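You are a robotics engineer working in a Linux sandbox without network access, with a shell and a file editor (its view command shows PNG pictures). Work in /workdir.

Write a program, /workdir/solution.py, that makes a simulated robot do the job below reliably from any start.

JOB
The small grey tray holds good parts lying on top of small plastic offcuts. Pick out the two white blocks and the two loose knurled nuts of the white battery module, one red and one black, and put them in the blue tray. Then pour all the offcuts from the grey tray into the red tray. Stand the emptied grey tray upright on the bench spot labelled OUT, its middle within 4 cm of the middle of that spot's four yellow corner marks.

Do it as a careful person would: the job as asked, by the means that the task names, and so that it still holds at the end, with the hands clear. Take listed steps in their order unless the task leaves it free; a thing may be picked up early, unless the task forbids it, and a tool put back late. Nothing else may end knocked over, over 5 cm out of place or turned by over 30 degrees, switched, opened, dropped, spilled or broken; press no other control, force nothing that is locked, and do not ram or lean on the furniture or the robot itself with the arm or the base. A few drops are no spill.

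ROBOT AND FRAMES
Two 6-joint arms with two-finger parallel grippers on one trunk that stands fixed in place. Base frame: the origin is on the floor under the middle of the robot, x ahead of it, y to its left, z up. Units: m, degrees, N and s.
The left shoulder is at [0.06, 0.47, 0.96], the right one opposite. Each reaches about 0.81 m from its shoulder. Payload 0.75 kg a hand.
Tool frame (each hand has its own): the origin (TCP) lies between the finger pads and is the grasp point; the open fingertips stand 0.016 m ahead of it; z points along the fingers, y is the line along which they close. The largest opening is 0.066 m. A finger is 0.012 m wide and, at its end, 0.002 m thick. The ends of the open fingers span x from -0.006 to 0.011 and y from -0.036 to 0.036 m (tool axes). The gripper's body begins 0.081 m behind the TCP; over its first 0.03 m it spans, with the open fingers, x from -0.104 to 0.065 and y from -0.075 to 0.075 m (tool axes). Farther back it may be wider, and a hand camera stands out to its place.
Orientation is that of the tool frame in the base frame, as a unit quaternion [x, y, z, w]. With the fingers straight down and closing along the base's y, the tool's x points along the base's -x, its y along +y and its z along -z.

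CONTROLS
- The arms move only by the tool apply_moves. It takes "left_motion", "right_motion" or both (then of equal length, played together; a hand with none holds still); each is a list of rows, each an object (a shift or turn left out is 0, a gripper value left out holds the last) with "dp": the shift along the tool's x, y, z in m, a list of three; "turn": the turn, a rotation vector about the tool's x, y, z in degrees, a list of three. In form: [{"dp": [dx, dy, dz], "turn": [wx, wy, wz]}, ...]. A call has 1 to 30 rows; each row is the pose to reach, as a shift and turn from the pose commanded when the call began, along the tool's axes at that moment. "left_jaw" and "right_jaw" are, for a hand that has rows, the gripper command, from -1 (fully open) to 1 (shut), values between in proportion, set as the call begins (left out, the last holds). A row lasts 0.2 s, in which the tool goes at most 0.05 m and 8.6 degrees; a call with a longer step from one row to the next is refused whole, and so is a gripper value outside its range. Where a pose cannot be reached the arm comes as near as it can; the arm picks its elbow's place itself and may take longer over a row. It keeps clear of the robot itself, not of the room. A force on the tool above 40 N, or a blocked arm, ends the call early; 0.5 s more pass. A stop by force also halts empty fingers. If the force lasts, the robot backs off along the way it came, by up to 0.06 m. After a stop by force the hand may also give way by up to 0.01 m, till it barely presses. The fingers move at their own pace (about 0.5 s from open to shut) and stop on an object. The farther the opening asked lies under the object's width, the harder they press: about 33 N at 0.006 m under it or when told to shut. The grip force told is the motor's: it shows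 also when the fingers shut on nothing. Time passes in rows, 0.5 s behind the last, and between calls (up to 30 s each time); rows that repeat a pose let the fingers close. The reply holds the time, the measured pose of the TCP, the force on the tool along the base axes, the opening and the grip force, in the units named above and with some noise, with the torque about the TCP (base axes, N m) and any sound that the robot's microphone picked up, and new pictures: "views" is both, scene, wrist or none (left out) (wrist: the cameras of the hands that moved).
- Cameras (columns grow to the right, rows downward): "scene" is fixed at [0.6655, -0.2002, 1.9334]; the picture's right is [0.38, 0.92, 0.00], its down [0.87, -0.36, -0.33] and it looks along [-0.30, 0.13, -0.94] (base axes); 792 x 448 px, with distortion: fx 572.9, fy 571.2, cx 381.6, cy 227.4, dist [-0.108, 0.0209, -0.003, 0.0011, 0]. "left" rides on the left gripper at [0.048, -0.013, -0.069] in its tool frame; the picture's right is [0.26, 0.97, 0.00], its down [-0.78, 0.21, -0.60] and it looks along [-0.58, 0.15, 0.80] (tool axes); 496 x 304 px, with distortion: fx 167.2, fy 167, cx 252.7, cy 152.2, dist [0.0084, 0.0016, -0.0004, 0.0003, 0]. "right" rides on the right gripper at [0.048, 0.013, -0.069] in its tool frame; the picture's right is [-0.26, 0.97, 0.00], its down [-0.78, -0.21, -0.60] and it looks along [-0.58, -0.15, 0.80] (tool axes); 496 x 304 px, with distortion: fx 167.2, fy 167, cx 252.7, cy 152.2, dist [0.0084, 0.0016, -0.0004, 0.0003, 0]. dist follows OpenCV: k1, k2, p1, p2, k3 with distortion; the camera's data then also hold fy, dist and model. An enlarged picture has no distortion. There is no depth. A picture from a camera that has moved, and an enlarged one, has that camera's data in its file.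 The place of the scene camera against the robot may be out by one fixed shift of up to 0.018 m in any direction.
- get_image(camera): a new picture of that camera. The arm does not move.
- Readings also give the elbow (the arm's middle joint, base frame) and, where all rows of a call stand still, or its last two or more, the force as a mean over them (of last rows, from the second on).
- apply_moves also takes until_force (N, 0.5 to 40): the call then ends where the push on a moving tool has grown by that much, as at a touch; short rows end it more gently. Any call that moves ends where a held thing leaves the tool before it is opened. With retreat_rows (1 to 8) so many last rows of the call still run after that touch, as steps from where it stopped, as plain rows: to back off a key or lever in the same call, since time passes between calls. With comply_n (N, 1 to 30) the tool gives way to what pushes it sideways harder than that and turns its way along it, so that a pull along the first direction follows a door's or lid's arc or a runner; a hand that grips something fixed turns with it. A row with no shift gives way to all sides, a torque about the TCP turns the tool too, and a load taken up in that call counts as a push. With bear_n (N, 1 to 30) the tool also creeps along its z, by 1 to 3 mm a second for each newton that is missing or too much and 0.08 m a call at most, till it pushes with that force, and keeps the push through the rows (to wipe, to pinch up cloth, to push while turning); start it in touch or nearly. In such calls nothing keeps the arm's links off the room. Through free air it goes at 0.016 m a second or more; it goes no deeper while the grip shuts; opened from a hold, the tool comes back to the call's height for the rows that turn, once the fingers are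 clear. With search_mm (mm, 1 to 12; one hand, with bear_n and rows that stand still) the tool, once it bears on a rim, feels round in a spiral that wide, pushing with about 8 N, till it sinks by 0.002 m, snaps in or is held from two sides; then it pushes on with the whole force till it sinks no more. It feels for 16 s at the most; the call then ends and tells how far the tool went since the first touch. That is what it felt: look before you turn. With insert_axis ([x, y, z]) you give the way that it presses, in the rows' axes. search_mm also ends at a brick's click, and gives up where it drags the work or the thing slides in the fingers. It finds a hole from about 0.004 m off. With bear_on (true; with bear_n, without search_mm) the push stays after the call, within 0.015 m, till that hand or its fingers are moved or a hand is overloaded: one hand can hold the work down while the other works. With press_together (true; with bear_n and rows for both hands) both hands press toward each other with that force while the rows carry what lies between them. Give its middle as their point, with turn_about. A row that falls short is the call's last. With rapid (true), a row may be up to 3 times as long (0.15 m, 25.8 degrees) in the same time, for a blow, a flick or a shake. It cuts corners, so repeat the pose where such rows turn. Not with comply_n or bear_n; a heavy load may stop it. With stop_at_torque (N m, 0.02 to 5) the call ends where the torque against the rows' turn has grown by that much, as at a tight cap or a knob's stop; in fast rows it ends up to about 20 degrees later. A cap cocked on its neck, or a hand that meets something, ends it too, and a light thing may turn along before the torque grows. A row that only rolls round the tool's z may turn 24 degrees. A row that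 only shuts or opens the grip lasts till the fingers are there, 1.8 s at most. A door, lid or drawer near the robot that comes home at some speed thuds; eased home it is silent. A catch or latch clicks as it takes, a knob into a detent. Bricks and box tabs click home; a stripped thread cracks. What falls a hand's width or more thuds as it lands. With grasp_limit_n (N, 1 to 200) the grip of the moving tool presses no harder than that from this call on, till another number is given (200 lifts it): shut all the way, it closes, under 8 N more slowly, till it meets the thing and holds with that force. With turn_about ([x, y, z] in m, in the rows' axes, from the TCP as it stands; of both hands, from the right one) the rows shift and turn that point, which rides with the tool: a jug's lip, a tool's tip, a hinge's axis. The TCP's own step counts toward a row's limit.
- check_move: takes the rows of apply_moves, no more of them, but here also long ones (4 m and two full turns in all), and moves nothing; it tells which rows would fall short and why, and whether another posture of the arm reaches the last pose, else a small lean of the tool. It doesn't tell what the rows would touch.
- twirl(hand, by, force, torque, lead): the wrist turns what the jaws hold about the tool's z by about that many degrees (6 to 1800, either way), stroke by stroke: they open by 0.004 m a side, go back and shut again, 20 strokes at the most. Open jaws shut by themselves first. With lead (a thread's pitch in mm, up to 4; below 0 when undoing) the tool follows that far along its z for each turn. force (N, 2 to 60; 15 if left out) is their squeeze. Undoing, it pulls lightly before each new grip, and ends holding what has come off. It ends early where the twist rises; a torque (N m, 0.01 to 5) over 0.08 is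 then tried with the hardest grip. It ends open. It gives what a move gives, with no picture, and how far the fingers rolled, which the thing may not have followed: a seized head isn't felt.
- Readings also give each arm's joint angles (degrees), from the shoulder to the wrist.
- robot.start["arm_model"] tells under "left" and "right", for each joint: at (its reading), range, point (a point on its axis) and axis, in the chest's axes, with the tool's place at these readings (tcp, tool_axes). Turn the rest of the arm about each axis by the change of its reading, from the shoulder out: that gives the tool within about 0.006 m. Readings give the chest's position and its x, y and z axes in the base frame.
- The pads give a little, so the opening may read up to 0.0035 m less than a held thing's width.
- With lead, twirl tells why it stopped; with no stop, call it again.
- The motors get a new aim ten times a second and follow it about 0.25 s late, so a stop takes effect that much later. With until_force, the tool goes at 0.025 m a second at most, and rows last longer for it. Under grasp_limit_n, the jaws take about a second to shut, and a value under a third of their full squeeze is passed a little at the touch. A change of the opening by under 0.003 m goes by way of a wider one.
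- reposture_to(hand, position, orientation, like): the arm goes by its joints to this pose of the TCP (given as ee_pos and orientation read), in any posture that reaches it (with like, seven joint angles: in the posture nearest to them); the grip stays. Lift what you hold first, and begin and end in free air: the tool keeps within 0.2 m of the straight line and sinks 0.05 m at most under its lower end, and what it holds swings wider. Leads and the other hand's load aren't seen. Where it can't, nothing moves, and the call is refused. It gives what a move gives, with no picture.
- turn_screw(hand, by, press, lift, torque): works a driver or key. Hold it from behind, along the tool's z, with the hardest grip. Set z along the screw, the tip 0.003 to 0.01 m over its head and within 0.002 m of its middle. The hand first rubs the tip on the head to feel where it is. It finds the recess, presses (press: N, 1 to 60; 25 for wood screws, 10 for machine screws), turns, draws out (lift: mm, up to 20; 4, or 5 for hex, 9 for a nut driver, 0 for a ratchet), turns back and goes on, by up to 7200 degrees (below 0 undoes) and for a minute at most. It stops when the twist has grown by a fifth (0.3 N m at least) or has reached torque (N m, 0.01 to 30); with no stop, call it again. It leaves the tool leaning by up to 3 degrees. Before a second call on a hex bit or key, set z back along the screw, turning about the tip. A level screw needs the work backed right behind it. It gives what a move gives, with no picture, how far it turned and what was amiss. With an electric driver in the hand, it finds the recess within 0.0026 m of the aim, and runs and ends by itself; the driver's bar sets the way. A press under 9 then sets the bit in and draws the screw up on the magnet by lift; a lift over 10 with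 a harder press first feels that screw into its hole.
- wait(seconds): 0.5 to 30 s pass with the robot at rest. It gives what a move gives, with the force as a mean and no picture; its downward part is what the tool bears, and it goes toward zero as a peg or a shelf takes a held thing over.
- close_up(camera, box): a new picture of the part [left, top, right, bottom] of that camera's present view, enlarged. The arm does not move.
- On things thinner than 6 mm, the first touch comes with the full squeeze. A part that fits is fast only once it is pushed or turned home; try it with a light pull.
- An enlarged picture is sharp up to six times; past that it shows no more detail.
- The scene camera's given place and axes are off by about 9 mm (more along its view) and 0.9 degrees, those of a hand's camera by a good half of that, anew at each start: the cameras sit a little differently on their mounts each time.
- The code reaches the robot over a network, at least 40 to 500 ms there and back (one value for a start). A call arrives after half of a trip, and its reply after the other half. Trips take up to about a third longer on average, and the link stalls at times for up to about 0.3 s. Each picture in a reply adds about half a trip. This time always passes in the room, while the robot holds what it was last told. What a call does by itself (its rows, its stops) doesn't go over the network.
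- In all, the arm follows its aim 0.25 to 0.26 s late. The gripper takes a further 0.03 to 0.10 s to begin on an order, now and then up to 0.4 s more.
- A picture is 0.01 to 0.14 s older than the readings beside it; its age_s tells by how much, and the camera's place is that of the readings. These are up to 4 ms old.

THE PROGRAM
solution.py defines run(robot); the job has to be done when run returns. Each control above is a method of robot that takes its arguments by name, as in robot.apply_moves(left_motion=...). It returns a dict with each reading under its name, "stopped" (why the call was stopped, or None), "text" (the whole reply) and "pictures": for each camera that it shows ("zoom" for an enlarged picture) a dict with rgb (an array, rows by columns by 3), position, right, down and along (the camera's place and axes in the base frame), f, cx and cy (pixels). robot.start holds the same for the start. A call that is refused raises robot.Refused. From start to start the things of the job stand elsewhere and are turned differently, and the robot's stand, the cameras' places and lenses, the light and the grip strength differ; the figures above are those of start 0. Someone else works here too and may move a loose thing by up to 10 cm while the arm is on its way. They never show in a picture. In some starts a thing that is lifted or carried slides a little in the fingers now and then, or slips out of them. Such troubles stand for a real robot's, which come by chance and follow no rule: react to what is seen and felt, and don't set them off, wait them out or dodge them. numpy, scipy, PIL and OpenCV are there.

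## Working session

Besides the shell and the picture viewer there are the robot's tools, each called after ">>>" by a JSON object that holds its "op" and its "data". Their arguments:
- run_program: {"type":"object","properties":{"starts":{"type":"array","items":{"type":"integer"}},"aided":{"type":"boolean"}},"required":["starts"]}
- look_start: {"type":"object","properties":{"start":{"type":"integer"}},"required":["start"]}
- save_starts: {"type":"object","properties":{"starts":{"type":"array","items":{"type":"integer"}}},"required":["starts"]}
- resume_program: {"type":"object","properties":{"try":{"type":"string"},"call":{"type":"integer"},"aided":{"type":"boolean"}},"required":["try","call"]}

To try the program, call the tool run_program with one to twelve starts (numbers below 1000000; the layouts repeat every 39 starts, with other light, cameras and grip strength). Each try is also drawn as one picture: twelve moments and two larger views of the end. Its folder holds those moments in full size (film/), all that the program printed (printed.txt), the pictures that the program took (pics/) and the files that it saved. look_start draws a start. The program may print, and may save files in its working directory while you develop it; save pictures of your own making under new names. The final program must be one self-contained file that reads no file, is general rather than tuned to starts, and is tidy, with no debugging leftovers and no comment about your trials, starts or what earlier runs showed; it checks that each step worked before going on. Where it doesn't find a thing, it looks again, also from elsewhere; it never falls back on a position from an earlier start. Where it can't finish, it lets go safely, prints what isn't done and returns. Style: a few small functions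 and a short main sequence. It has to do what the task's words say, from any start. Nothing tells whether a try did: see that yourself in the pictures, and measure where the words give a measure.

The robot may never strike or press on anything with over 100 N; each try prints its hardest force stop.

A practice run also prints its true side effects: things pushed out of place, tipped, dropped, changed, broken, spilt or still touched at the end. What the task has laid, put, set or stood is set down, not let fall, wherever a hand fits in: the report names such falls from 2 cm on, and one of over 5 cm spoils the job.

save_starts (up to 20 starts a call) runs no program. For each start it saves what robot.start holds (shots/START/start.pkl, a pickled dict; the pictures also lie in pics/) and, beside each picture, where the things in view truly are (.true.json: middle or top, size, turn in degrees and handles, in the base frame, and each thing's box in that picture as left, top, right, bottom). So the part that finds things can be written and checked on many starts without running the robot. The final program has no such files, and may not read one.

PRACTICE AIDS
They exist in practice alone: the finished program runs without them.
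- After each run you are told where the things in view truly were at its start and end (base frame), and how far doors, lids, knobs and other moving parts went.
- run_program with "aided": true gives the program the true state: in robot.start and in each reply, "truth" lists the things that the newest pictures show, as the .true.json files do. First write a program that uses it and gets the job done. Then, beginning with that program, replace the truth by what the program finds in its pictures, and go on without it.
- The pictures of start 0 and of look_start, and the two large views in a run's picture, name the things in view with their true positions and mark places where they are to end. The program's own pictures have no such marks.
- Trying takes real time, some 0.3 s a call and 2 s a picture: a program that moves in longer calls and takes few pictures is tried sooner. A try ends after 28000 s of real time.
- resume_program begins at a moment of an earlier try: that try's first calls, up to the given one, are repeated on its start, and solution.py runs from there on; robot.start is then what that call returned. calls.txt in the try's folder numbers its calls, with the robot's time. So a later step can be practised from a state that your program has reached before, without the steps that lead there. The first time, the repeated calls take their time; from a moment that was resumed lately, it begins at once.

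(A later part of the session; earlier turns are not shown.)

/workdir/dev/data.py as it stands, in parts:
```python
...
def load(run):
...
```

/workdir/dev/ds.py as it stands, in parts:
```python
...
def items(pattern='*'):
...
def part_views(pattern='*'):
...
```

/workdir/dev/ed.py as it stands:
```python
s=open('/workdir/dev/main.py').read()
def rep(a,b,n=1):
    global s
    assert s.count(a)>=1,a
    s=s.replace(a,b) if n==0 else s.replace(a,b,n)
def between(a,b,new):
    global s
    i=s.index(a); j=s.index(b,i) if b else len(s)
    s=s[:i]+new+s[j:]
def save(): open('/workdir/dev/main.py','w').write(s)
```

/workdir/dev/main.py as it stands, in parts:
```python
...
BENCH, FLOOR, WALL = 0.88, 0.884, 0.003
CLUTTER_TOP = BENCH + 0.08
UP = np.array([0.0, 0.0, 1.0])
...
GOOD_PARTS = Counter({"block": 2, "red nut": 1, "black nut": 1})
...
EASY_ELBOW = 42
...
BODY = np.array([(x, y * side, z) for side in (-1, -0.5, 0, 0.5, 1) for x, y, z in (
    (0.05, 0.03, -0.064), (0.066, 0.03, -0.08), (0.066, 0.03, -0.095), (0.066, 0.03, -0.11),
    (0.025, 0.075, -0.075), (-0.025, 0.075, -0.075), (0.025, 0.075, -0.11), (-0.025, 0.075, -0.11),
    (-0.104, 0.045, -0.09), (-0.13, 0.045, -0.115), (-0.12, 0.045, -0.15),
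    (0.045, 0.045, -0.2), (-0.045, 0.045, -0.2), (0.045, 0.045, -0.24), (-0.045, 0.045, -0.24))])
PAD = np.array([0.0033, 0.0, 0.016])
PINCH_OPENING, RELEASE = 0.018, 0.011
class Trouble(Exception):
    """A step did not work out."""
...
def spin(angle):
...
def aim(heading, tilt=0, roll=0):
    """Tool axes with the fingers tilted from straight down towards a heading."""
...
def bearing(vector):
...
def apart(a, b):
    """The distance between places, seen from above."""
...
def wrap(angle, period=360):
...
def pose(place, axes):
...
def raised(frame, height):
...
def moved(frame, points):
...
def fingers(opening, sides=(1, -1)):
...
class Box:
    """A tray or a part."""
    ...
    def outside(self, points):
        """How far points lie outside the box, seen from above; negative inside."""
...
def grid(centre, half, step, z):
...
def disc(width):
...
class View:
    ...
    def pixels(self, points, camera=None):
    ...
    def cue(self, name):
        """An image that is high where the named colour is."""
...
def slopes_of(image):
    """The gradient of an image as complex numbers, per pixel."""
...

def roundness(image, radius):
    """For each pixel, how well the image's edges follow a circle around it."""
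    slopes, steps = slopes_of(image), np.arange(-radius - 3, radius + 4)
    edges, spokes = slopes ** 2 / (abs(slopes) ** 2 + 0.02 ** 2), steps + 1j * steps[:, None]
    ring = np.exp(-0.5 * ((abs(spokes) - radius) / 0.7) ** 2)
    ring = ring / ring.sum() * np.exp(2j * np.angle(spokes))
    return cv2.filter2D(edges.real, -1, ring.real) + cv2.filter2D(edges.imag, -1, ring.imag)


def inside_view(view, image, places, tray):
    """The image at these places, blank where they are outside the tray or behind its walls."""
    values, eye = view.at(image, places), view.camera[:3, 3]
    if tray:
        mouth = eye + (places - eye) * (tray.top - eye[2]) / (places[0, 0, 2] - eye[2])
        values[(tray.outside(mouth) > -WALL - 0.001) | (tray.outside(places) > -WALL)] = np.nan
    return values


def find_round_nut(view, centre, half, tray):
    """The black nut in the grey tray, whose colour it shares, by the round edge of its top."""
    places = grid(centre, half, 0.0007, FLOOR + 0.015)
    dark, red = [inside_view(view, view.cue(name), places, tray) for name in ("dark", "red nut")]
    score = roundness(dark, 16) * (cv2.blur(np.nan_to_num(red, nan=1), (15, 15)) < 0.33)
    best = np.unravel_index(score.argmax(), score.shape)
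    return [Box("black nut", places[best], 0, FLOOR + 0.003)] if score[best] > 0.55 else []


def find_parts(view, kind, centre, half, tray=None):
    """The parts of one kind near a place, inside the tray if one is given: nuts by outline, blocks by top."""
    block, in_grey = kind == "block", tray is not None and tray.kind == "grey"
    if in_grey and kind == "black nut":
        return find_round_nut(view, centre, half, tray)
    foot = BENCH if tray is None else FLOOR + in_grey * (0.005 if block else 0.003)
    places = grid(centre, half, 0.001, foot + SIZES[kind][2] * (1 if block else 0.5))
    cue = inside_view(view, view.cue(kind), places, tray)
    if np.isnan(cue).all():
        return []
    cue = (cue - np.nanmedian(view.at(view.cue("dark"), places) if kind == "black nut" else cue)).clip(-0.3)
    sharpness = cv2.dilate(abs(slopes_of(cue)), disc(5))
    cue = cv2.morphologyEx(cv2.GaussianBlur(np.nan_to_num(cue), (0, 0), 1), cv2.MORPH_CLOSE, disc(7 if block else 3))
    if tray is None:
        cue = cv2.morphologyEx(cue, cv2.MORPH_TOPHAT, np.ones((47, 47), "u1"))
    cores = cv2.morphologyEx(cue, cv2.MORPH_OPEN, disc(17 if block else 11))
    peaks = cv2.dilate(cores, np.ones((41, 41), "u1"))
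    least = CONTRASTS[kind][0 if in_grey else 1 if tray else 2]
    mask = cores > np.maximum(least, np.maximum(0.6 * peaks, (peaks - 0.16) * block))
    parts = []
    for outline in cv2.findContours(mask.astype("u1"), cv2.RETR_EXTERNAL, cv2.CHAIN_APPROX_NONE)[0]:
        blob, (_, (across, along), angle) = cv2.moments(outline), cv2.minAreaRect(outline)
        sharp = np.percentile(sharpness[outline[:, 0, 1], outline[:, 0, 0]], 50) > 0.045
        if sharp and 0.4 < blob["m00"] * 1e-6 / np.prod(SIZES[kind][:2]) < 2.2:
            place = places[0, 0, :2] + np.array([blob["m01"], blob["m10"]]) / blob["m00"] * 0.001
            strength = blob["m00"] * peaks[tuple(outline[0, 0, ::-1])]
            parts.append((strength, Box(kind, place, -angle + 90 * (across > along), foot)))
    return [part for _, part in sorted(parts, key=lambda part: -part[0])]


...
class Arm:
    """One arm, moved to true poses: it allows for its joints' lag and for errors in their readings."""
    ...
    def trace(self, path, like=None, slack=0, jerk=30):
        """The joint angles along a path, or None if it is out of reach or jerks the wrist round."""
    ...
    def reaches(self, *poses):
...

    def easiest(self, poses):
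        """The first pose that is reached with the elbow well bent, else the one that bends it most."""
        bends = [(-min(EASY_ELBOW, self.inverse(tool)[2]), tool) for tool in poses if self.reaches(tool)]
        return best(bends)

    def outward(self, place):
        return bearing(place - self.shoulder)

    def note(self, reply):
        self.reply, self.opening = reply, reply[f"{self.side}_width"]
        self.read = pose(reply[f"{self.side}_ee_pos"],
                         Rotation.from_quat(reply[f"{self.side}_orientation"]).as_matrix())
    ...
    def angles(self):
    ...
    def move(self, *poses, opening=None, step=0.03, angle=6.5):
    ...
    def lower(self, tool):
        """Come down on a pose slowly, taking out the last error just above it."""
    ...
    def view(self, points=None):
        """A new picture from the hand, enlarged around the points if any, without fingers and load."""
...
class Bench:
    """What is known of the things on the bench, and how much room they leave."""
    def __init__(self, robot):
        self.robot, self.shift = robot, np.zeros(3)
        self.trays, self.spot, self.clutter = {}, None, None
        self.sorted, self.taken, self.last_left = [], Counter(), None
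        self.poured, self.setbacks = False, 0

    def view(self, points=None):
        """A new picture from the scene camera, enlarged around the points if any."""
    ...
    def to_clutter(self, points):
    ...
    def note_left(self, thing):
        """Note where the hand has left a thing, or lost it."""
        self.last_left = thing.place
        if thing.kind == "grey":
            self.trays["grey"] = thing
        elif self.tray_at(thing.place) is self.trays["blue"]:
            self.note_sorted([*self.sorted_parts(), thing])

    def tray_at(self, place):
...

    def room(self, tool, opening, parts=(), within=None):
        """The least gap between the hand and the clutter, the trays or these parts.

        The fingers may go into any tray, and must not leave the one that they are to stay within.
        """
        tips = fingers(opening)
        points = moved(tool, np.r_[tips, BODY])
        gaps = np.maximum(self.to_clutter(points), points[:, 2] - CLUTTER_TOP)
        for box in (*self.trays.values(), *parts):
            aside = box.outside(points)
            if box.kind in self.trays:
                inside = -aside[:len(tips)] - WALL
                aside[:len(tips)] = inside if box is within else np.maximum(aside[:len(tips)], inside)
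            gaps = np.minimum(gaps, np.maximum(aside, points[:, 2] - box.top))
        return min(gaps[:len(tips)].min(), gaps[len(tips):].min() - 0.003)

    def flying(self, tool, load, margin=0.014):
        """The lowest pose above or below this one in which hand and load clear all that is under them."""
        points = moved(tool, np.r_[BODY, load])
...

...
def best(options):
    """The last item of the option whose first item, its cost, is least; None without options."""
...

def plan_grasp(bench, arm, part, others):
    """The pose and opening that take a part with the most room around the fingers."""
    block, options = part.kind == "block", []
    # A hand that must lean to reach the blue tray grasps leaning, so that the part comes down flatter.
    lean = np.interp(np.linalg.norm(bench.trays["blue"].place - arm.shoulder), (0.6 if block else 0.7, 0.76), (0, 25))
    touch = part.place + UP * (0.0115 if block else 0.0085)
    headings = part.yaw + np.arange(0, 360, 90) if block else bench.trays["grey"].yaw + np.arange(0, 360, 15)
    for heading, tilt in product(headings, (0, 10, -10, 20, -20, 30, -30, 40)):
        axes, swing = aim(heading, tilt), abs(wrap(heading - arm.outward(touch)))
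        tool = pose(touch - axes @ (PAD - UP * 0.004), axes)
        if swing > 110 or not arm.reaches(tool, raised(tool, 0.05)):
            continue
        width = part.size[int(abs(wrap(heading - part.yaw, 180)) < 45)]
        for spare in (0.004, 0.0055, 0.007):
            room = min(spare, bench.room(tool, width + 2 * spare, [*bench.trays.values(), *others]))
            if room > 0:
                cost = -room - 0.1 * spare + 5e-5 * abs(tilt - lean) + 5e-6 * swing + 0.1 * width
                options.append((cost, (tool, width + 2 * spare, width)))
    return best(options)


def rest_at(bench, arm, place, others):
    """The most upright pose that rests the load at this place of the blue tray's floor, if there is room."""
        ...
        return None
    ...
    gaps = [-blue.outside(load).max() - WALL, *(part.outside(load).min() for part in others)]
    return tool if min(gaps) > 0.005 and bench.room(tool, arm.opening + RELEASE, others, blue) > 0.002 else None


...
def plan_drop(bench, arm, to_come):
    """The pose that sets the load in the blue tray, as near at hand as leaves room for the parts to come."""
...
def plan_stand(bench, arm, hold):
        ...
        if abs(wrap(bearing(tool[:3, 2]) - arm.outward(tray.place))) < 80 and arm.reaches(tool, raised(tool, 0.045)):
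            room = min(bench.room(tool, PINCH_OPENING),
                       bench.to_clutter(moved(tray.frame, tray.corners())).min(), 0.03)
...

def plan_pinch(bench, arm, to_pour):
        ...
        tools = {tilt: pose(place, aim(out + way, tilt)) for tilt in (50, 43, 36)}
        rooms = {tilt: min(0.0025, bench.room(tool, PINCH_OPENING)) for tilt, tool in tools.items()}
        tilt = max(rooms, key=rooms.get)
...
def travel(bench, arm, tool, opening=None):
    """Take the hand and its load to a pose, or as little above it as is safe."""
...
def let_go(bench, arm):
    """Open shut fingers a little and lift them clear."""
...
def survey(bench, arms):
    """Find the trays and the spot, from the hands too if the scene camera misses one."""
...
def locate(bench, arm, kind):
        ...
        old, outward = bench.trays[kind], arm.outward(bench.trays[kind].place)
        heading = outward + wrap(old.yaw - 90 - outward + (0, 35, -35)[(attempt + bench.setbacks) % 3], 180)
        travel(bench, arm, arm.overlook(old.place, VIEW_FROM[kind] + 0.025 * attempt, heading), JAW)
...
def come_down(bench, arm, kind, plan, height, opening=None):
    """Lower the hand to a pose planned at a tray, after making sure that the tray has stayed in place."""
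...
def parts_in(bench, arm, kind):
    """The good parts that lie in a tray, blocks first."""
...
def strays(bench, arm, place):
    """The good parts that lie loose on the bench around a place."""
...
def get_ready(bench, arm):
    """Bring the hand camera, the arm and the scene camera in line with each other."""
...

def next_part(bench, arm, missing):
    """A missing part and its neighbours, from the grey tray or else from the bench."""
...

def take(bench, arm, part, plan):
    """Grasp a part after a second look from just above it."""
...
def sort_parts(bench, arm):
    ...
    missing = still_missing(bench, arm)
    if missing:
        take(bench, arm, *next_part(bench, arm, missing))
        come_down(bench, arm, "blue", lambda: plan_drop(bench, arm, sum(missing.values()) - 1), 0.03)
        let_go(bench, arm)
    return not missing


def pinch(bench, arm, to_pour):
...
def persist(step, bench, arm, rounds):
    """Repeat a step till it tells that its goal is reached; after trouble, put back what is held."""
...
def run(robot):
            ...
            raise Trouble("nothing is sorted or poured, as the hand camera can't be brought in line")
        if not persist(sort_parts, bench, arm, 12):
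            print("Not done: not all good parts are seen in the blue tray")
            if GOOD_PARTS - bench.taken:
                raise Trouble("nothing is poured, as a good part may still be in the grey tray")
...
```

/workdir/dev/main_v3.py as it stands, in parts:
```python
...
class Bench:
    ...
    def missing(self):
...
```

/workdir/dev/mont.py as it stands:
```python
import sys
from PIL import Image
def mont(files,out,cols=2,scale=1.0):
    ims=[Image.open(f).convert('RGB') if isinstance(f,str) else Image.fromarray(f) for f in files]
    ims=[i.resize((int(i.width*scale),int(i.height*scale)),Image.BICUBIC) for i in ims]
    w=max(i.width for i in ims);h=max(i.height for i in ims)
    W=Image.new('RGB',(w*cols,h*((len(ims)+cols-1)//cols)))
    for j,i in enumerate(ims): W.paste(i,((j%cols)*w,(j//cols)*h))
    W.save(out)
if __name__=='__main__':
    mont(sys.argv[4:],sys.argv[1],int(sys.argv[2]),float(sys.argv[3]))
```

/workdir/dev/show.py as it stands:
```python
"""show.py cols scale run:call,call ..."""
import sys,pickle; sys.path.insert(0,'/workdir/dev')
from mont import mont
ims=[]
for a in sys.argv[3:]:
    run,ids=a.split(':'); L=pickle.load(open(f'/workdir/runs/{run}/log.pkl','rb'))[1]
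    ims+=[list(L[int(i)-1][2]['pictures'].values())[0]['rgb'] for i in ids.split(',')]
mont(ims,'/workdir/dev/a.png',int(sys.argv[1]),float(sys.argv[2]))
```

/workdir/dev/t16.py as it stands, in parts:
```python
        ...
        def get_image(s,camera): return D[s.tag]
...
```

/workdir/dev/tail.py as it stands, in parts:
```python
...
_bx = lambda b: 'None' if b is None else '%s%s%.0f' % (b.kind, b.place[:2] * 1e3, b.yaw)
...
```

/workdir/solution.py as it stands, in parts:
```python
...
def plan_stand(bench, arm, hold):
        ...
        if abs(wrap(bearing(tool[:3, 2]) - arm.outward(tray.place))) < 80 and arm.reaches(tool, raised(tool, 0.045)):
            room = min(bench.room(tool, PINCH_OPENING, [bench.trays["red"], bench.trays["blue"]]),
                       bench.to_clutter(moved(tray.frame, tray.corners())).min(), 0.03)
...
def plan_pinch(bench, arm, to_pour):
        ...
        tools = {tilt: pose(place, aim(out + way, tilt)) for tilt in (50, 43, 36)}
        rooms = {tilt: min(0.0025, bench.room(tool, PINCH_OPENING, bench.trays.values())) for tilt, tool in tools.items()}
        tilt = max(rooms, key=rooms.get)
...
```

```bash
cd /workdir/dev; cat > e2.py <<'E'
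from ed import *
between('    def easiest(self, poses):','    def outward(self, place):','''    def easiest(self, poses):
        """The first pose within reach that leaves the elbow well bent, else the last one within reach."""
        choice = None
        for tool in poses:
            if angles := self.trace([tool]):
                choice = tool
                if angles[0][2] > EASY_ELBOW:
                    break
        return choice

''')
between('''    def room(self, tool, opening, parts=(), within=None):''','''    def flying(''','''    def room(self, tool, opening, boxes, within=None):
        """The least gap between the hand and the clutter or these boxes.

        The fingers may go into any tray; below its rim they must not leave the one that they are within.
        """
        tips = fingers(opening)
        points = moved(tool, np.r_[tips, BODY])
        gaps = np.maximum(self.to_clutter(points), points[:, 2] - CLUTTER_TOP)
        for box in boxes:
            aside = box.outside(points)
            if box.kind not in GOOD_PARTS:
                inside = -aside[:len(tips)] - WALL
                aside[:len(tips)] = inside if box is within else np.maximum(aside[:len(tips)], inside)
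            gaps = np.minimum(gaps, np.maximum(aside, points[:, 2] - box.top))
        return min(gaps[:len(tips)].min(), gaps[len(tips):].min() - 0.003)

''')
rep('''    return tool if min(gaps) > 0.005 and bench.room(tool, arm.opening + RELEASE, others, blue) > 0.002 else None
''','''    room = bench.room(tool, arm.opening + RELEASE, [*bench.trays.values(), *others], blue)
    return tool if min(gaps) > 0.005 and room > 0.002 else None
''')
rep('min(bench.room(tool, PINCH_OPENING),','min(bench.room(tool, PINCH_OPENING, [bench.trays["red"], bench.trays["blue"]]),')
rep('min(0.0025, bench.room(tool, PINCH_OPENING))','min(0.0025, bench.room(tool, PINCH_OPENING, bench.trays.values()))')
between('def plan_grasp(','def rest_at(','''def plan_grasp(bench, arm, part, others):
    """The pose, opening and width to take a part with; where room is short, the fingers may brush past."""
    block, tray, options = part.kind == "block", bench.tray_at(part.place), []
    # A hand that must lean to reach the blue tray grasps leaning, so that the part comes down flatter.
    lean = np.interp(apart(bench.trays["blue"].place, arm.shoulder), (0.6 if block else 0.7, 0.76), (0, 25))
    headings = part.yaw + np.arange(0, 360, 90) if block else bench.trays["grey"].yaw + np.arange(0, 360, 15)
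    for heading, tilt, off in product(headings, range(-30, 41, 10), (0, 0.004, -0.004)):
        axes, swing = aim(heading, tilt), abs(wrap(heading - arm.outward(part.place)))
        touch = part.place + spin(heading) @ (off, 0, 0.0115 if block else 0.0085)
        tool = pose(touch - axes @ (PAD - UP * 0.004), axes)
        if swing > 120 or not arm.reaches(tool, raised(tool, 0.05)):
            continue
        width = part.size[int(abs(wrap(heading - part.yaw, 180)) < 45)]
        for spare in (0.0025, 0.004, 0.0055, 0.007):
            room = min(spare, bench.room(tool, width + 2 * spare, [*bench.trays.values(), *others], tray))
            if room > -0.004:
                cost = -room - 0.1 * spare + 5e-5 * abs(tilt - lean) + 5e-6 * swing + 0.1 * width + 0.6 * abs(off)
                options.append((cost, (tool, width + 2 * spare, width)))
    return best(options)


''')
rep('(0, 35, -35)[(attempt + bench.setbacks) % 3]','(0, 65, -65)[(attempt + bench.setbacks) % 3]')
save()
E
python e2.py; cd ..; cat > dev/t33.py <<'E'
import sys,pickle,time; sys.path.insert(0,'/workdir/dev')
from main import *
np.set_printoptions(precision=0,suppress=True,linewidth=200)
S=pickle.load(open('dev/t14.pkl','rb')); TR=pickle.load(open('dev/layouts.pkl','rb'))
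class Rb: pass
for i in map(int,sys.argv[1:]):
    r=Rb(); r.start=pickle.load(open(f'shots/{i}/start.pkl','rb')); b=Bench(r); tr,b.spot,b.clutter=S[i]; b.clutter=b.clutter.astype('f4')
    b.trays={k:Box(k,t.place,t.yaw) for k,t in tr.items()}
    g=b.trays['grey']=Box('grey',TR[i%39]['scrap tray'][:2],90); arm=Arm(r,'left' if g.place[1]>0 else 'right')
    for kind,yaw,xs,ys in(('black nut',0,(-.0225,0,.0225),(-.045,0,.045)),('block',90,(-.021,0,.021),(-.0385,0,.0385)),('block',0,(-.016,0,.016),(-.0435,0,.0435))):
      print(i,kind,yaw); 
      for x in xs:
        for y in ys:
            t0=time.time(); p=Box(kind,g.place+(x,y,0),yaw,.886); pl=plan_grasp(b,arm,p,[])
            if pl is None: print('   None',end=' '*24); continue
            t,o,w=pl; h=bearing(t[:3,1])-90; print('   h%4.0f t%3.0f sp%.1f w%.0f room%4.1f'%(wrap(h),np.degrees(np.arcsin(t[:3,2]@spin(h)[:,0])),(o-w)*500,w*1e3,1e3*b.room(t,o,b.trays.values(),g)),end='')
        print(' %.1fs'%(time.time()-t0))
E
python dev/t33.py 14 3; python dev/t15.py
```

```text
14 black nut 0
   h-135 t 40 sp2.5 w23 room-2.1   h   0 t-20 sp7.0 w23 room 6.1   None                         0.5s
   h -90 t 20 sp2.5 w23 room 3.0   h   0 t 20 sp7.0 w23 room 8.2   h -90 t-10 sp4.0 w23 room 2.7 0.5s
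   None                           h   0 t 20 sp7.0 w23 room 6.1   h  45 t 40 sp2.5 w23 room-2.1 0.5s
14 block 90
   None                           h   0 t-10 sp7.0 w36 room 7.1   None                         0.1s
   h -90 t  0 sp4.0 w26 room 3.5   h   0 t 20 sp7.0 w36 room 8.7   h -90 t  0 sp4.0 w26 room 3.5 0.1s
   None                           h   0 t 20 sp7.0 w36 room 7.6   None                         0.1s
14 block 0
   None                           h   0 t  0 sp7.0 w26 room 6.8   None                         0.1s
   h -90 t 10 sp2.5 w36 room 0.2   h   0 t 20 sp7.0 w26 room 8.7   h -90 t  0 sp2.5 w36 room 0.5 0.1s
   None                           h   0 t 20 sp7.0 w26 room12.6   None                         0.1s
3 black nut 0
   None                           h   0 t-20 sp7.0 w23 room 6.1   h 135 t 40 sp2.5 w23 room-2.1 0.4s
   h  90 t-10 sp4.0 w23 room 2.7   h  15 t  0 sp7.0 w23 room 7.9   h  90 t 20 sp2.5 w23 room 3.0 0.4s
   h -45 t 40 sp2.5 w23 room-2.1   h   0 t 20 sp7.0 w23 room 6.1   None                         0.3s
3 block 90
   None                           h   0 t-10 sp7.0 w36 room 7.1   None                         0.1s
   h  90 t  0 sp4.0 w26 room 3.5   h   0 t  0 sp7.0 w36 room13.3   h  90 t  0 sp4.0 w26 room 3.5 0.0s
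   None                           h   0 t 20 sp7.0 w36 room 7.6   None                         0.0s
3 block 0
   None                           h   0 t  0 sp7.0 w26 room 6.8   None                         0.0s
   h  90 t  0 sp2.5 w36 room 0.5   h   0 t  0 sp7.0 w26 room15.5   h  90 t  0 sp4.0 w36 room-0.1 0.1s
   None                           h   0 t 10 sp7.0 w26 room 7.6   None                         0.0s
 0 l g10, 8 t25/42 g10, 8 t20/60 g10,14 t15/35 g 0,14 t10/22 1.5s |  1 l g10, 8 t45/37 g10, 8 t40/43 g10,14 t40/60 g 0,14 t25/30 1.6s
 2 l g10, 8 t40/38 g10, 8 t35/65 g10,14 t30/35 g 0,14 t25/35 1.6s |  3 r g 0, 8 t 0/35 g 0, 8 t 0/60 g10,14 t 0/42 g 0,14 t 0/45 1.4s
 4 l g10, 8 t40/38 g10, 8 t45/43 g10,14 t35/37 g 0,14 t30/22 1.5s |  5 l g10, 8 t40/43 g10, 8 t40/60 g10,14 t35/37 g 0,14 t25/23 1.5s
 6 l g10, 8 t30/38 g10, 8 t30/67 g10,14 t20/35 g 0,14 t15/35 1.6s |  7 r g 0, 8 t 0/38 g 0, 8 t 0/45 g10,14 t 0/38 g 0,14 t 0/42 1.5s
 8 l g10, 8 t30/38 g10, 8 t25/67 g10,14 t15/28 g 0,14 t15/35 1.6s |  9 l g10, 8 t45/38 g10, 8 t50/67 g20,14 t35/38 g30,14 t35/28 1.7s
10 l g10, 8 t45/37 g10, 8 t45/60 g20,14 t35/35 g 0,14 t30/27 1.5s | 11 l g10, 8 t45/38 g10, 8 t45/72 g20,14 t40/38 g 0,14 t30/27 1.7s
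12 l g10, 8 t15/38 g10, 8 t20/67 g10,14 t10/35 g 0,14 t 5/28 1.6s | 13 l g10, 8 t45/38 g10, 8 t40/38 g10,14 t40/45 g 0,14 t35/30 1.2s
14 l g10, 8 t45/45 g10, 8 t40/65 g20,14 t30/38 g 0,14 t30/28 1.4s | 15 l g10, 8 t40/38 g10, 8 t40/67 g10,14 t25/28 g 0,14 t25/35 1.6s
16 l g10, 8 t40/38 g10, 8 t40/75 g10,14 t30/35 g 0,14 t20/28 1.6s | 17 r g 0, 8 t 0/38 g 0, 8 t 0/67 g10,14 t 0/35 g 0,14 t 0/37 1.5s
18 l g 0, 8 t10/38 g 0, 8 t15/67 g10,14 t 0/35 g 0,14 t 0/30 1.5s | 19 l g10, 8 t35/43 g10, 8 t30/38 g10,14 t30/60 g 0,14 t20/35 1.6s
20 l g10, 8 t25/53 g10, 8 t20/30 g10,14 t15/42 g 0,14 t10/28 1.7s | 21 l g10, 8 t45/38 g10, 8 t40/65 g20,14 t35/38 g 0,14 t30/28 1.5s
22 l g10, 8 t45/37 g10, 8 t45/60 g20,14 t40/42 g 0,14 t30/23 1.6s | 23 l g10, 8 t35/37 g10, 8 t35/52 g10,14 t25/35 g 0,14 t25/28 1.5s
24 l g10, 8 t40/53 g10, 8 t50/52 g20,14 t30/27 g 0,14 t30/35 1.8s | 25 l g10, 8 t50/38 g10, 8 t50/43 g20,14 t45/60 g30,14 t35/38 1.7s
26 l g10, 8 t40/45 g10, 8 t35/53 g10,14 t30/42 g 0,14 t20/30 1.6s | 27 l g 0, 8 t15/38 g 0, 8 t10/38 g10,14 t 5/45 g 0,14 t 0/30 1.6s
28 r g 0, 8 t 0/42 g 0, 8 t 0/35 g10,14 t 0/67 g 0,14 t 0/45 1.4s | 29 l g10, 8 t50/38 g10, 8 t50/35 g20,14 t50/58 g 0,14 t40/35 1.6s
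30 l g10, 8 t50/38 g10, 8 t45/65 g20,14 t35/28 g30,14 t35/35 1.6s | 31 l g10, 8 t15/37 g10, 8 t15/68 g10,14 t 5/28 g 0,14 t 0/28 1.4s
32 l g10, 8 t20/37 g10, 8 t15/43 g10,14 t10/38 g 0,14 t 0/28 1.5s | 33 l g10, 8 t25/45 g10, 8 t20/45 g10,14 t15/38 g 0,14 t15/35 1.6s
34 l g10, 8 t40/42 g10, 8 t35/38 g10,14 t30/60 g 0,14 t20/30 1.6s | 35 l g10, 8 t15/37 g10, 8 t20/67 g10,14 t 5/35 g 0,14 t 5/27 1.6s
36 l g10, 8 t40/42 g10, 8 t35/72 g10,14 t30/35 g 0,14 t20/30 1.5s | 37 r g 0, 8 t 0/37 g 0, 8 t 0/30 g10,14 t 0/73 g 0,14 t 0/43 1.4s
38 r g 0, 8 t 0/38 g 0, 8 t 0/68 g10,14 t 0/37 g 0,14 t 0/45 1.2s | 
```

```bash
cd /workdir; cat dev/replay.py; ls dev/parts | wc -l; ls dev/parts | tail -8
```

```text
"""replay(run, upto): rerun a run's own solution.py on its logged replies; returns its globals and the live objects."""
import sys,pickle,types,numpy as np
class End(BaseException): pass
class Fake:
    class Refused(Exception): pass
    def __init__(s,run,upto=None):
        s.start,s.log=pickle.load(open(f'/workdir/runs/{run}/log.pkl','rb')); s.i=0; s.upto=upto or len(s.log)
    def __getattr__(s,n):
        def f(**k):
            if s.i>=s.upto: raise End
            name,_,o=s.log[s.i]; s.i+=1
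            if name!=n: print('diverged at',s.i,name,n); raise End
            return o
        return f
def replay(run,upto=None,patch=None,src=None):
    code=open(src or f'/workdir/runs/{run}/solution.py').read().split('# ---- development logging')[0]
    M=types.ModuleType('m'); exec(compile(code,'m','exec'),M.__dict__); live={}
    for c in('Bench','Arm'):
        def hook(cls):
            init=cls.__init__
            def w(self,*a): init(self,*a); live[getattr(self,'side','bench')]=self
            cls.__init__=w
        hook(getattr(M,c))
    r=Fake(run,upto)
    if patch: patch(M,r)
    try: M.run(r)
    except End: pass
    return M,live,r
25
014_start39.pkl
014_start48.pkl
015_start40.scene
015_start44.scene
015_start47.scene
015_start49.scene
015_start50.scene
015_start68.scene
```

```bash
cd /workdir; python dev/collect2.py; cat > dev/t34.py <<'E'
from ds import *
np.set_printoptions(precision=2,suppress=True,linewidth=200)
ims=[]
for run,it,v,tray in part_views('016_start53'):
    if tray and tray.kind=='grey' and it['i']>85 and len(ims)<32:
        pl=grid(tray.place,.065,.0007,FLOOR+.015)[25:-25]; d,o=[inside_view(v,v.cue(x),pl,tray) for x in('dark','olive')]; s=roundness(d,16)
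        near=np.linalg.norm((pl-tray.place-(-.021,.036,0))[...,:2],axis=-1)<.008
        print(it['i'],'%.2f %.2f'%(s[near].max(),s[~near].max()),(pl[np.unravel_index((s*near).argmax(),s.shape)]-tray.place)[:2]*1e3,end=' | ')
        g=lambda a,k,b:np.dstack([np.nan_to_num((a-np.nanmedian(a))*k+b).clip(0,255).astype('u1')]*3)
        ims+=[g(-d,150,150),g(o,1200,150)]
mont(ims,'/workdir/dev/a.png',8,1.0)
E
python dev/t34.py
```

```text
015_start40 14; 015_start44 14; 015_start47 14; 015_start49 17; 015_start50 18; 015_start68 14; 016_start40 13; 016_start49 16; 016_start51 13; 016_start52 13; 016_start53 34; 016_start54 13; 94 0.56 0.49 [-22.4  35. ] | 97 0.24 0.54 [-21.7  42. ] | 104 0.55 0.56 [-21.7  39.9] | 106 0.26 0.54 [-22.4  38.5] | 115 0.45 0.51 [-22.4  39.9] | 129 0.59 0.50 [-19.6  35.7] | 132 0.23 0.56 [-21.7  42. ] | 139 0.56 0.59 [-22.4  39.2] | 141 0.17 0.62 [-23.1  38.5] | 154 0.51 0.56 [-22.4  39.9] | 163 0.57 0.53 [-19.6  37.1] | 166 0.24 0.50 [-21.7  42. ] | 
```

View /workdir/dev/a.png

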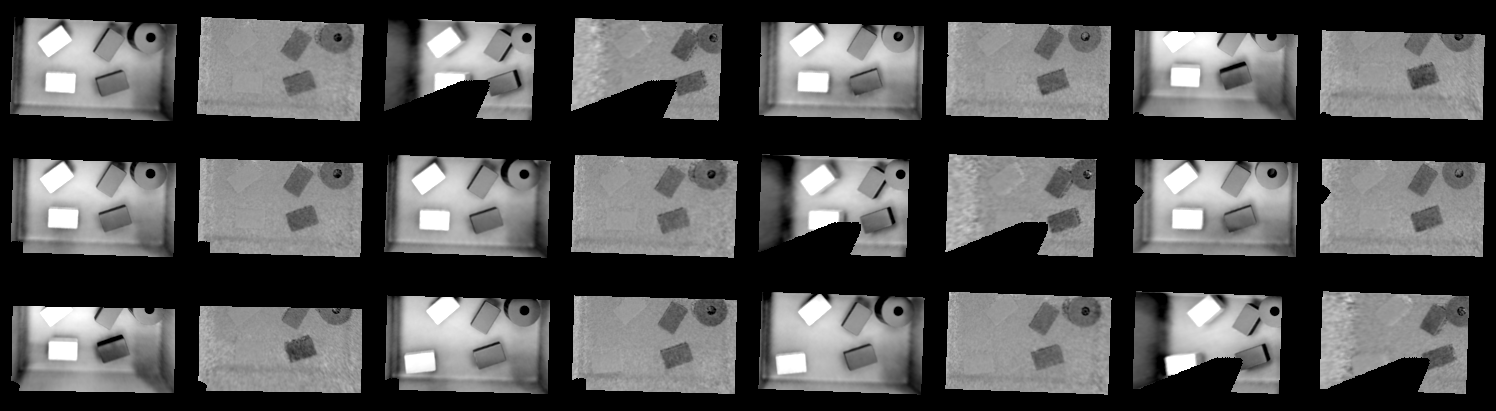

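```bash
cd /workdir; cat > dev/t35.py <<'E'
from ds import *
np.set_printoptions(precision=2,suppress=True,linewidth=200)
import os
D=[]
for run,it,v,tray in part_views():
    if tray and tray.kind=='grey':
        pl=grid(tray.place,.07,.0007,FLOOR+.015); d,o,r=[inside_view(v,v.cue(x),pl,tray) for x in('dark','olive','red nut')]
        lost=run=='016_start53' and it['i']>85
        here=lost or 'black nut' not in it['taken']
        c=tray.place+((-.0215,.038,0) if lost else (-.016,-.001,0))
        D.append(dict(run=run,i=it['i'],d=d.astype('f2'),o=o.astype('f2'),r=r.astype('f2'),dist=np.linalg.norm((pl-c)[...,:2],axis=-1).astype('f2'),here=here,asked='black nut' in it['kinds'],lost=lost,n=len(it['taken']),first=len(it['kinds'])>1))
pickle.dump(D,open('dev/nutviews.pkl','wb')); print(len(D))
E
python dev/t35.py; cat > dev/t36.py <<'E'
from ds import *
np.set_printoptions(precision=2,suppress=True,linewidth=200)
D=pickle.load(open('/workdir/dev/nutviews.pkl','rb'))
ims=[]; seen=set()
for e in D:
    if e['n']==3 and e['first'] and e['run'] not in seen:
        seen.add(e['run']); o=e['o'].astype('f4')[35:-35,10:-10]; d=e['d'].astype('f4')[35:-35,10:-10]
        g=lambda a,k,b:np.dstack([np.nan_to_num((a-np.nanmedian(a))*k+b).clip(0,255).astype('u1')]*3)
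        ims+=[g(-d,150,150),g(o,1200,150)]
mont(ims[:56],'/workdir/dev/a.png',8,1.0)
E
python dev/t36.py
```

```text
274
```

View /workdir/dev/a.png

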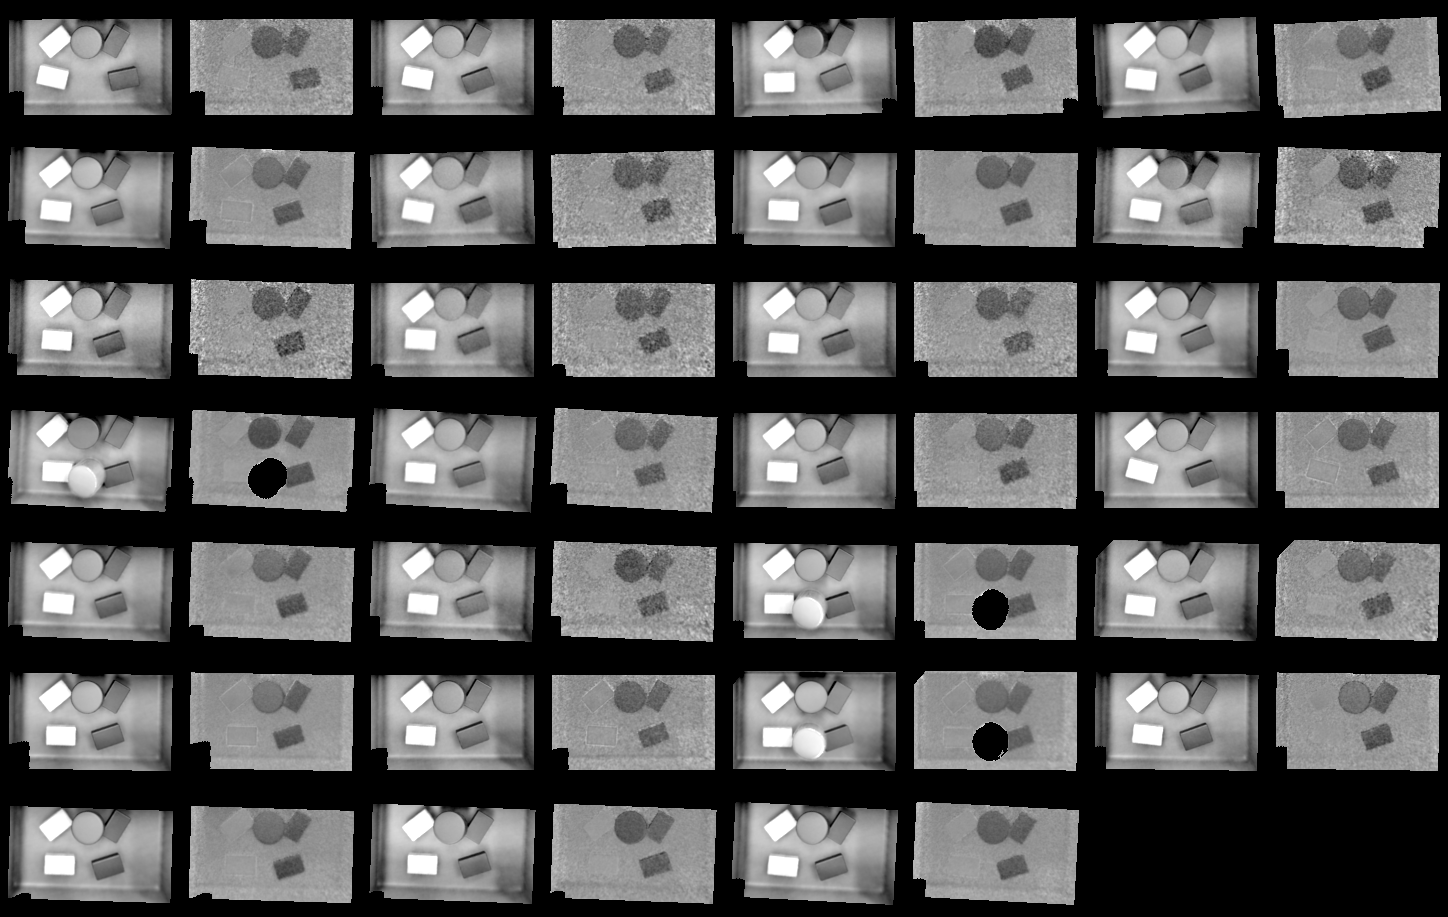

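```bash
cd /workdir; cat > dev/t37.py <<'E'
from ds import *
np.set_printoptions(precision=2,suppress=True,linewidth=200)
D=pickle.load(open('/workdir/dev/nutviews.pkl','rb'))
def ringk(radius):
    steps=np.arange(-radius-3,radius+4); spokes=steps+1j*steps[:,None]; ring=np.exp(-.5*((abs(spokes)-radius)/.7)**2); return ring/ring.sum()
def feats(e):
    d,o,r=[e[k].astype('f4') for k in 'dor']
    seen=np.isfinite(o).astype('f4')
    share=cv2.filter2D(cv2.erode(np.isfinite(d).astype('f4'),disc(3)),-1,ringk(16))
    ring=roundness(d,16)/np.maximum(share,.6)
    w=cv2.GaussianBlur(seen,(0,0),2); t=cv2.GaussianBlur(np.nan_to_num(np.nanmedian(o)-o),(0,0),2)/np.maximum(w,1e-3)
    t=np.where(np.isfinite(d),np.where(w>.3,t,0),1).astype('f4')
    fill=cv2.erode(t,disc(25))
    fill2=cv2.filter2D(np.clip(t/.03,0,1),-1,ringk(12))
    return ring,np.where(np.isfinite(d),np.minimum(fill,.04)/.03,0),fill2*np.isfinite(d),share
F=[feats(e) for e in D]
for name,fn in dict(ring=lambda r,f,g,s:r*(s>.4),fill=lambda r,f,g,s:f*(s>.4),g=lambda r,f,g,s:g*(s>.4),both=lambda r,f,g,s:(r+.5*f)*(s>.4),both2=lambda r,f,g,s:(r+g)*(s>.4),both3=lambda r,f,g,s:(r+2*g-1)*(s>.4)).items():
    P=[];L=[];N=[]
    for e,f in zip(D,F):
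        s=fn(*f)*(cv2.blur(np.nan_to_num(e['r'].astype('f4')),(15,15))<.33); near=e['dist']<.011
        if e['here'] and e['asked'] and e['n']>=3: (L if e['lost'] else P).append(s[near].max())
        N.append((s[~near].max(),e['run'],e['i'],e['n']))
    N.sort()
    print(name,'pos',np.sort(P)[:6],'%.2f'%np.median(P),'lost',np.array(L),'\n     neg',np.array([n[0] for n in N[-8:]]),[n[1:] for n in N[-3:]])
E
python dev/t37.py
```

```text
ring pos [0.67 0.69 0.71 0.71 0.71 0.73] 0.80 lost [0.7  0.4  0.76 0.43 0.63 0.68 0.39 0.76 0.29 0.71 0.71 0.41] 
     neg [0.6  0.62 0.62 0.67 0.67 0.7  0.77 0.83] [('014_start38', 55, 2), ('014_start38', 38, 1), ('012_start13', 34, 1)]
fill pos [0.77 0.78 0.86 0.89 0.9  0.91] 1.29 lost [1.26 1.33 1.28 1.25 1.31 1.1  1.33 1.26 1.26 1.33 1.26 1.33] 
     neg [1.17 1.18 1.2  1.2  1.28 1.33 1.33 1.33] [('012_start13', 34, 1), ('012_start13', 39, 1), ('015_start68', 18, 0)]
g pos [0.93 0.93 0.97 0.97 0.98 0.98] 1.00 lost [1. 1. 1. 1. 1. 1. 1. 1. 1. 1. 1. 1.] 
     neg [1. 1. 1. 1. 1. 1. 1. 1.] [('016_start52', 71, 3), ('016_start53', 61, 2), ('016_start53', 80, 3)]
both pos [1.19 1.2  1.21 1.22 1.23 1.23] 1.38 lost [1.15 1.05 1.34 1.02 1.26 1.12 1.06 1.39 0.91 1.37 1.18 1.07] 
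     neg [0.82 0.82 0.84 0.86 0.89 1.28 1.33 1.34] [('012_start13', 34, 1), ('014_start38', 55, 2), ('014_start38', 38, 1)]
both2 pos [1.67 1.69 1.71 1.71 1.71 1.73] 1.79 lost [1.68 1.4  1.76 1.43 1.63 1.62 1.39 1.76 1.29 1.71 1.66 1.41] 
     neg [1.37 1.38 1.4  1.48 1.5  1.7  1.77 1.82] [('014_start38', 55, 2), ('014_start38', 38, 1), ('012_start13', 34, 1)]
both3 pos [1.67 1.67 1.68 1.69 1.71 1.71] 1.79 lost [1.66 1.4  1.76 1.43 1.63 1.59 1.39 1.76 1.29 1.71 1.63 1.41] 
     neg [1.32 1.32 1.32 1.36 1.38 1.7  1.77 1.81] [('014_start38', 55, 2), ('014_start38', 38, 1), ('012_start13', 34, 1)]
```

```bash
cd /workdir; python dev/show.py 3 0.8 014_start38:55,38 012_start13:34
```

```text
(no output)
```

View /workdir/dev/a.png

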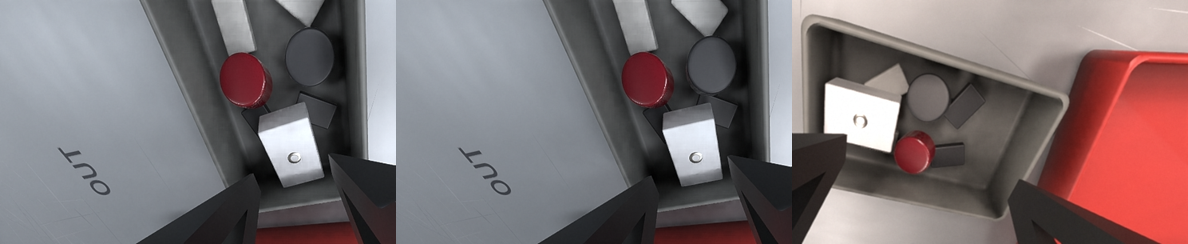

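```bash
cd /workdir/dev; cat > e3.py <<'E'
from ed import *
between('def roundness(','def inside_view(','''def roundness(image, radius):
    """For each pixel, how well the image's edges follow what is in view of a circle around it."""
    slopes, steps = slopes_of(image), np.arange(-radius - 3, radius + 4)
    edges, spokes = slopes ** 2 / (abs(slopes) ** 2 + 0.02 ** 2), steps + 1j * steps[:, None]
    ring = np.exp(-0.5 * ((abs(spokes) - radius) / 0.7) ** 2)
    in_view = cv2.filter2D(cv2.erode(np.isfinite(image).astype("f4"), disc(3)), -1, ring / ring.sum())
    ring = ring / ring.sum() * np.exp(2j * np.angle(spokes))
    match = cv2.filter2D(edges.real, -1, ring.real) + cv2.filter2D(edges.imag, -1, ring.imag)
    return match / np.maximum(in_view, 0.6) * (in_view > 0.4) * np.isfinite(image)


''')
between('def find_round_nut(','def find_parts(','''def find_black_nut(view, tray):
    """The black nut in the grey tray: a round edge, filled with a tint that is bluer than the tray's."""
    places = grid(tray.place, 0.07, 0.0007, FLOOR + 0.015)
    dark, olive = [inside_view(view, view.cue(name), places, tray) for name in ("dark", "olive")]
    if np.isnan(olive).all():
        return []
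    tint = np.where(np.isnan(dark), 1, np.nan_to_num((np.nanmedian(olive) - olive) / 0.04, nan=-1))
    score = roundness(dark, 16) + 0.67 * cv2.erode(cv2.GaussianBlur(tint, (0, 0), 2), disc(25)).clip(None, 1)
    peak = np.unravel_index(score.argmax(), score.shape)
    return [Box("black nut", places[peak], 0, FLOOR + 0.003)] if score[peak] > 1 else []


''')
rep('return find_round_nut(view, centre, half, tray)','return find_black_nut(view, tray)')
save()
E
python e3.py; cd ..; cat > dev/t38.py <<'E'
from ds import *
import inspect
np.set_printoptions(precision=2,suppress=True,linewidth=200)
DBG=[]; exec(inspect.getsource(main.find_black_nut).replace('    peak =','    DBG.append((places,score))\n    peak ='))
P=[];L=[];N=[]
for run,it,v,tray in part_views(sys.argv[1] if sys.argv[1:] else '*'):
    if not(tray and tray.kind=='grey'): continue
    f=find_black_nut(v,tray); pl,s=DBG.pop(); b=pl[np.unravel_index(s.argmax(),s.shape)]; far=apart(pl,b)>.012
    N.append((s[far].max(),run,it['i']))
    if 'black nut' in it['kinds']: (L if run=='016_start53' and it['i']>85 else P).append((s.max(),run,it['i'],(b-tray.place)[:2]*1e3))
P.sort(key=lambda p:p[0]); N.sort(); print('pos',P[:5],np.median([p[0] for p in P]),'\nlost',np.array([p[0] for p in L]),'\nneg',N[-6:])
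E
python dev/t38.py
```

```text
pos [(np.float32(0.67), '012_start2', 86, array([-70., -70.])), (np.float32(0.67), '012_start2', 91, array([-70., -70.])), (np.float32(0.67), '012_start2', 96, array([-70., -70.])), (np.float32(0.67), '012_start2', 101, array([-70., -70.])), (np.float32(0.67), '015_start50', 88, array([-70., -70.]))] 1.3105236 
lost [1.15 1.06 1.34 1.03 1.26 1.12 1.06 1.4  0.92 1.38 1.18 1.08] 
neg [(np.float32(0.8247019), '012_start13', 41), (np.float32(0.82566345), '016_start53', 141), (np.float32(0.83758795), '015_start68', 18), (np.float32(0.89553005), '012_start13', 39), (np.float32(0.896538), '016_start52', 53), (np.float32(1.0686342), '012_start13', 34)]
```

```bash
cd /workdir; cat > dev/t39.py <<'E'
from t26 import *
ims=[]
for run,it,v,tray in part_views(sys.argv[1] if sys.argv[1:] else '*'):
    if tray is None and len(it['kinds'])>1:
        c=v.camera; p=c[:3,3]+c[:3,2]*(BENCH-c[2,3])/c[2,2]; im=v.picture['rgb'].copy(); out=[]
        for k in GOOD_PARTS:
            for q in find_parts(v,k,p,.2): out.append((k,(q.place[:2]*1e3).round())); cv2.circle(im,tuple(int(x) for x in v.pixels(q.place)),14,(255,0,0) if k=='red nut' else (0,255,0) if k=='block' else (255,255,0),1)
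        print(run,it['i'],out); ims.append(im)
mont(ims[:12],'/workdir/dev/a.png',3,.9)
E
python dev/t39.py
```

```text
015_start50 90 [('block', array([ 716., -323.])), ('block', array([ 661., -190.])), ('block', array([ 673., -269.])), ('red nut', array([ 791., -290.])), ('red nut', array([ 695., -171.])), ('black nut', array([ 642., -187.])), ('black nut', array([ 766., -344.])), ('black nut', array([ 697., -318.])), ('black nut', array([661., -55.]))]
016_start53 117 []
016_start53 119 []
016_start53 121 [('block', array([ 705., -317.])), ('red nut', array([ 733., -153.])), ('black nut', array([ 673., -158.])), ('black nut', array([ 570., -409.])), ('black nut', array([ 690., -313.])), ('black nut', array([ 723., -367.]))]
```

View /workdir/dev/a.png

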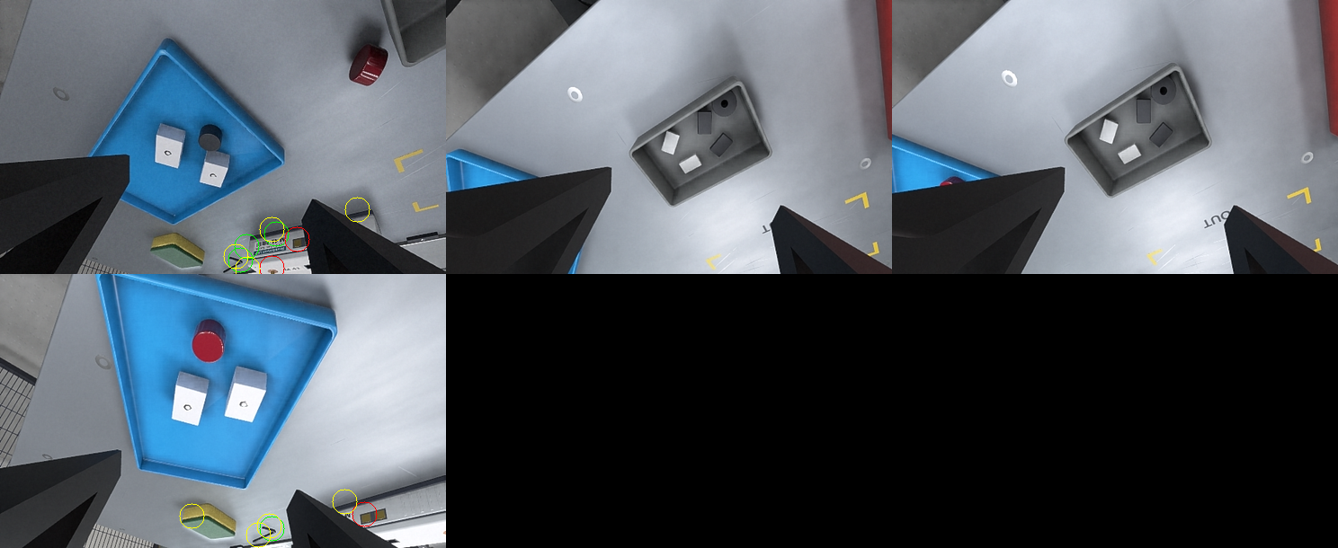

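```bash
cd /workdir/dev; cat > e4.py <<'E'
from ed import *
between('def next_part(','def take(','''def draw_out(bench, arm, part):
    """Draw a part away from the grey tray's walls, with the shut fingertips on its top."""
    tray = bench.trays["grey"]
    inward = tray.frame[:3, :2] @ -np.sign((part.place - tray.place) @ tray.frame[:3, :2])
    touch = part.place + 0.002 * inward + UP * (part.size[2] - 0.007)
    leans = [aim(arm.outward(touch), tilt) for tilt in range(0, 31, 10)]
    tool = arm.easiest(pose(touch - axes @ PAD, axes) for axes in leans)
    if tool is None:
        raise Trouble(f"the {part.name} is out of reach")
    travel(bench, arm, tool, 0)
    arm.lower(tool)
    arm.move(pose(0.014 * inward, np.eye(3)) @ tool, step=0.003)
    let_go(bench, arm)


def next_part(bench, arm, missing):
    """A missing part and the plan to take it, from the grey tray or else from the bench around."""
    for place in (None, *bench.dropped_at[-1:], bench.trays["grey"].place, bench.trays["blue"].place):
        parts = parts_in(bench, arm, "grey") if place is None else strays(bench, arm, place)
        wanted = [part for part in parts if missing[part.kind]]
        for part in wanted:
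            if plan := plan_grasp(bench, arm, part, [other for other in parts if other is not part]):
                return part, plan
        if wanted and place is None:
            draw_out(bench, arm, wanted[bench.setbacks % len(wanted)])
            raise Trouble("a part lay too close to the walls to be grasped")
    raise Trouble(f"no {' or '.join(missing)} is found where the fingers can take it")


''')
rep('self.sorted, self.taken, self.last_left = [], Counter(), None','self.sorted, self.dropped_at, self.taken, self.delivered = [], [], Counter(), Counter()')
rep('        self.last_left = thing.place\n','        self.dropped_at.append(thing.place)\n')
rep('''    if missing:
        take(bench, arm, *next_part(bench, arm, missing))
        come_down(bench, arm, "blue", lambda: plan_drop(bench, arm, sum(missing.values()) - 1), 0.03)
        let_go(bench, arm)
''','''    if missing:
        part, plan = next_part(bench, arm, missing)
        take(bench, arm, part, plan)
        come_down(bench, arm, "blue", lambda: plan_drop(bench, arm, sum(missing.values()) - 1), 0.03)
        bench.delivered[part.kind] += 1
        let_go(bench, arm)
''')
rep('if GOOD_PARTS - bench.taken:','if GOOD_PARTS - bench.delivered:')
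rep('persist(sort_parts, bench, arm, 12)','persist(sort_parts, bench, arm, 18)')
save()
E
python e4.py; cd ..; cat > dev/x1.py <<'E'

def _truth(r):
    t=r.get_image(camera='scene')['truth']
    return t
def _run(robot):
    bench, arms = Bench(robot), [Arm(robot, side) for side in ("left", "right")]
    survey(bench, arms); arm = arms[int(bench.trays["grey"].place[1] < 0)]; get_ready(bench, arm)
    def show():
        ps=parts_in(bench, arm, 'grey'); g=bench.trays['grey']; print(_bx(g),[(p.kind,(p.place-g.place)[:2]*1e3) for p in ps]); return ps
    ps=show()
    for k in range(4):
        p=ps[[0,2,3,1][k]%len(ps)]; print('draw',p.kind)
        try: draw_out(bench, arm, p)
        except Trouble as e: print(e); let_go(bench,arm)
        ps=show()
E
cat dev/main.py dev/tail.py dev/x1.py > solution.py
```

```text
(no output)
```

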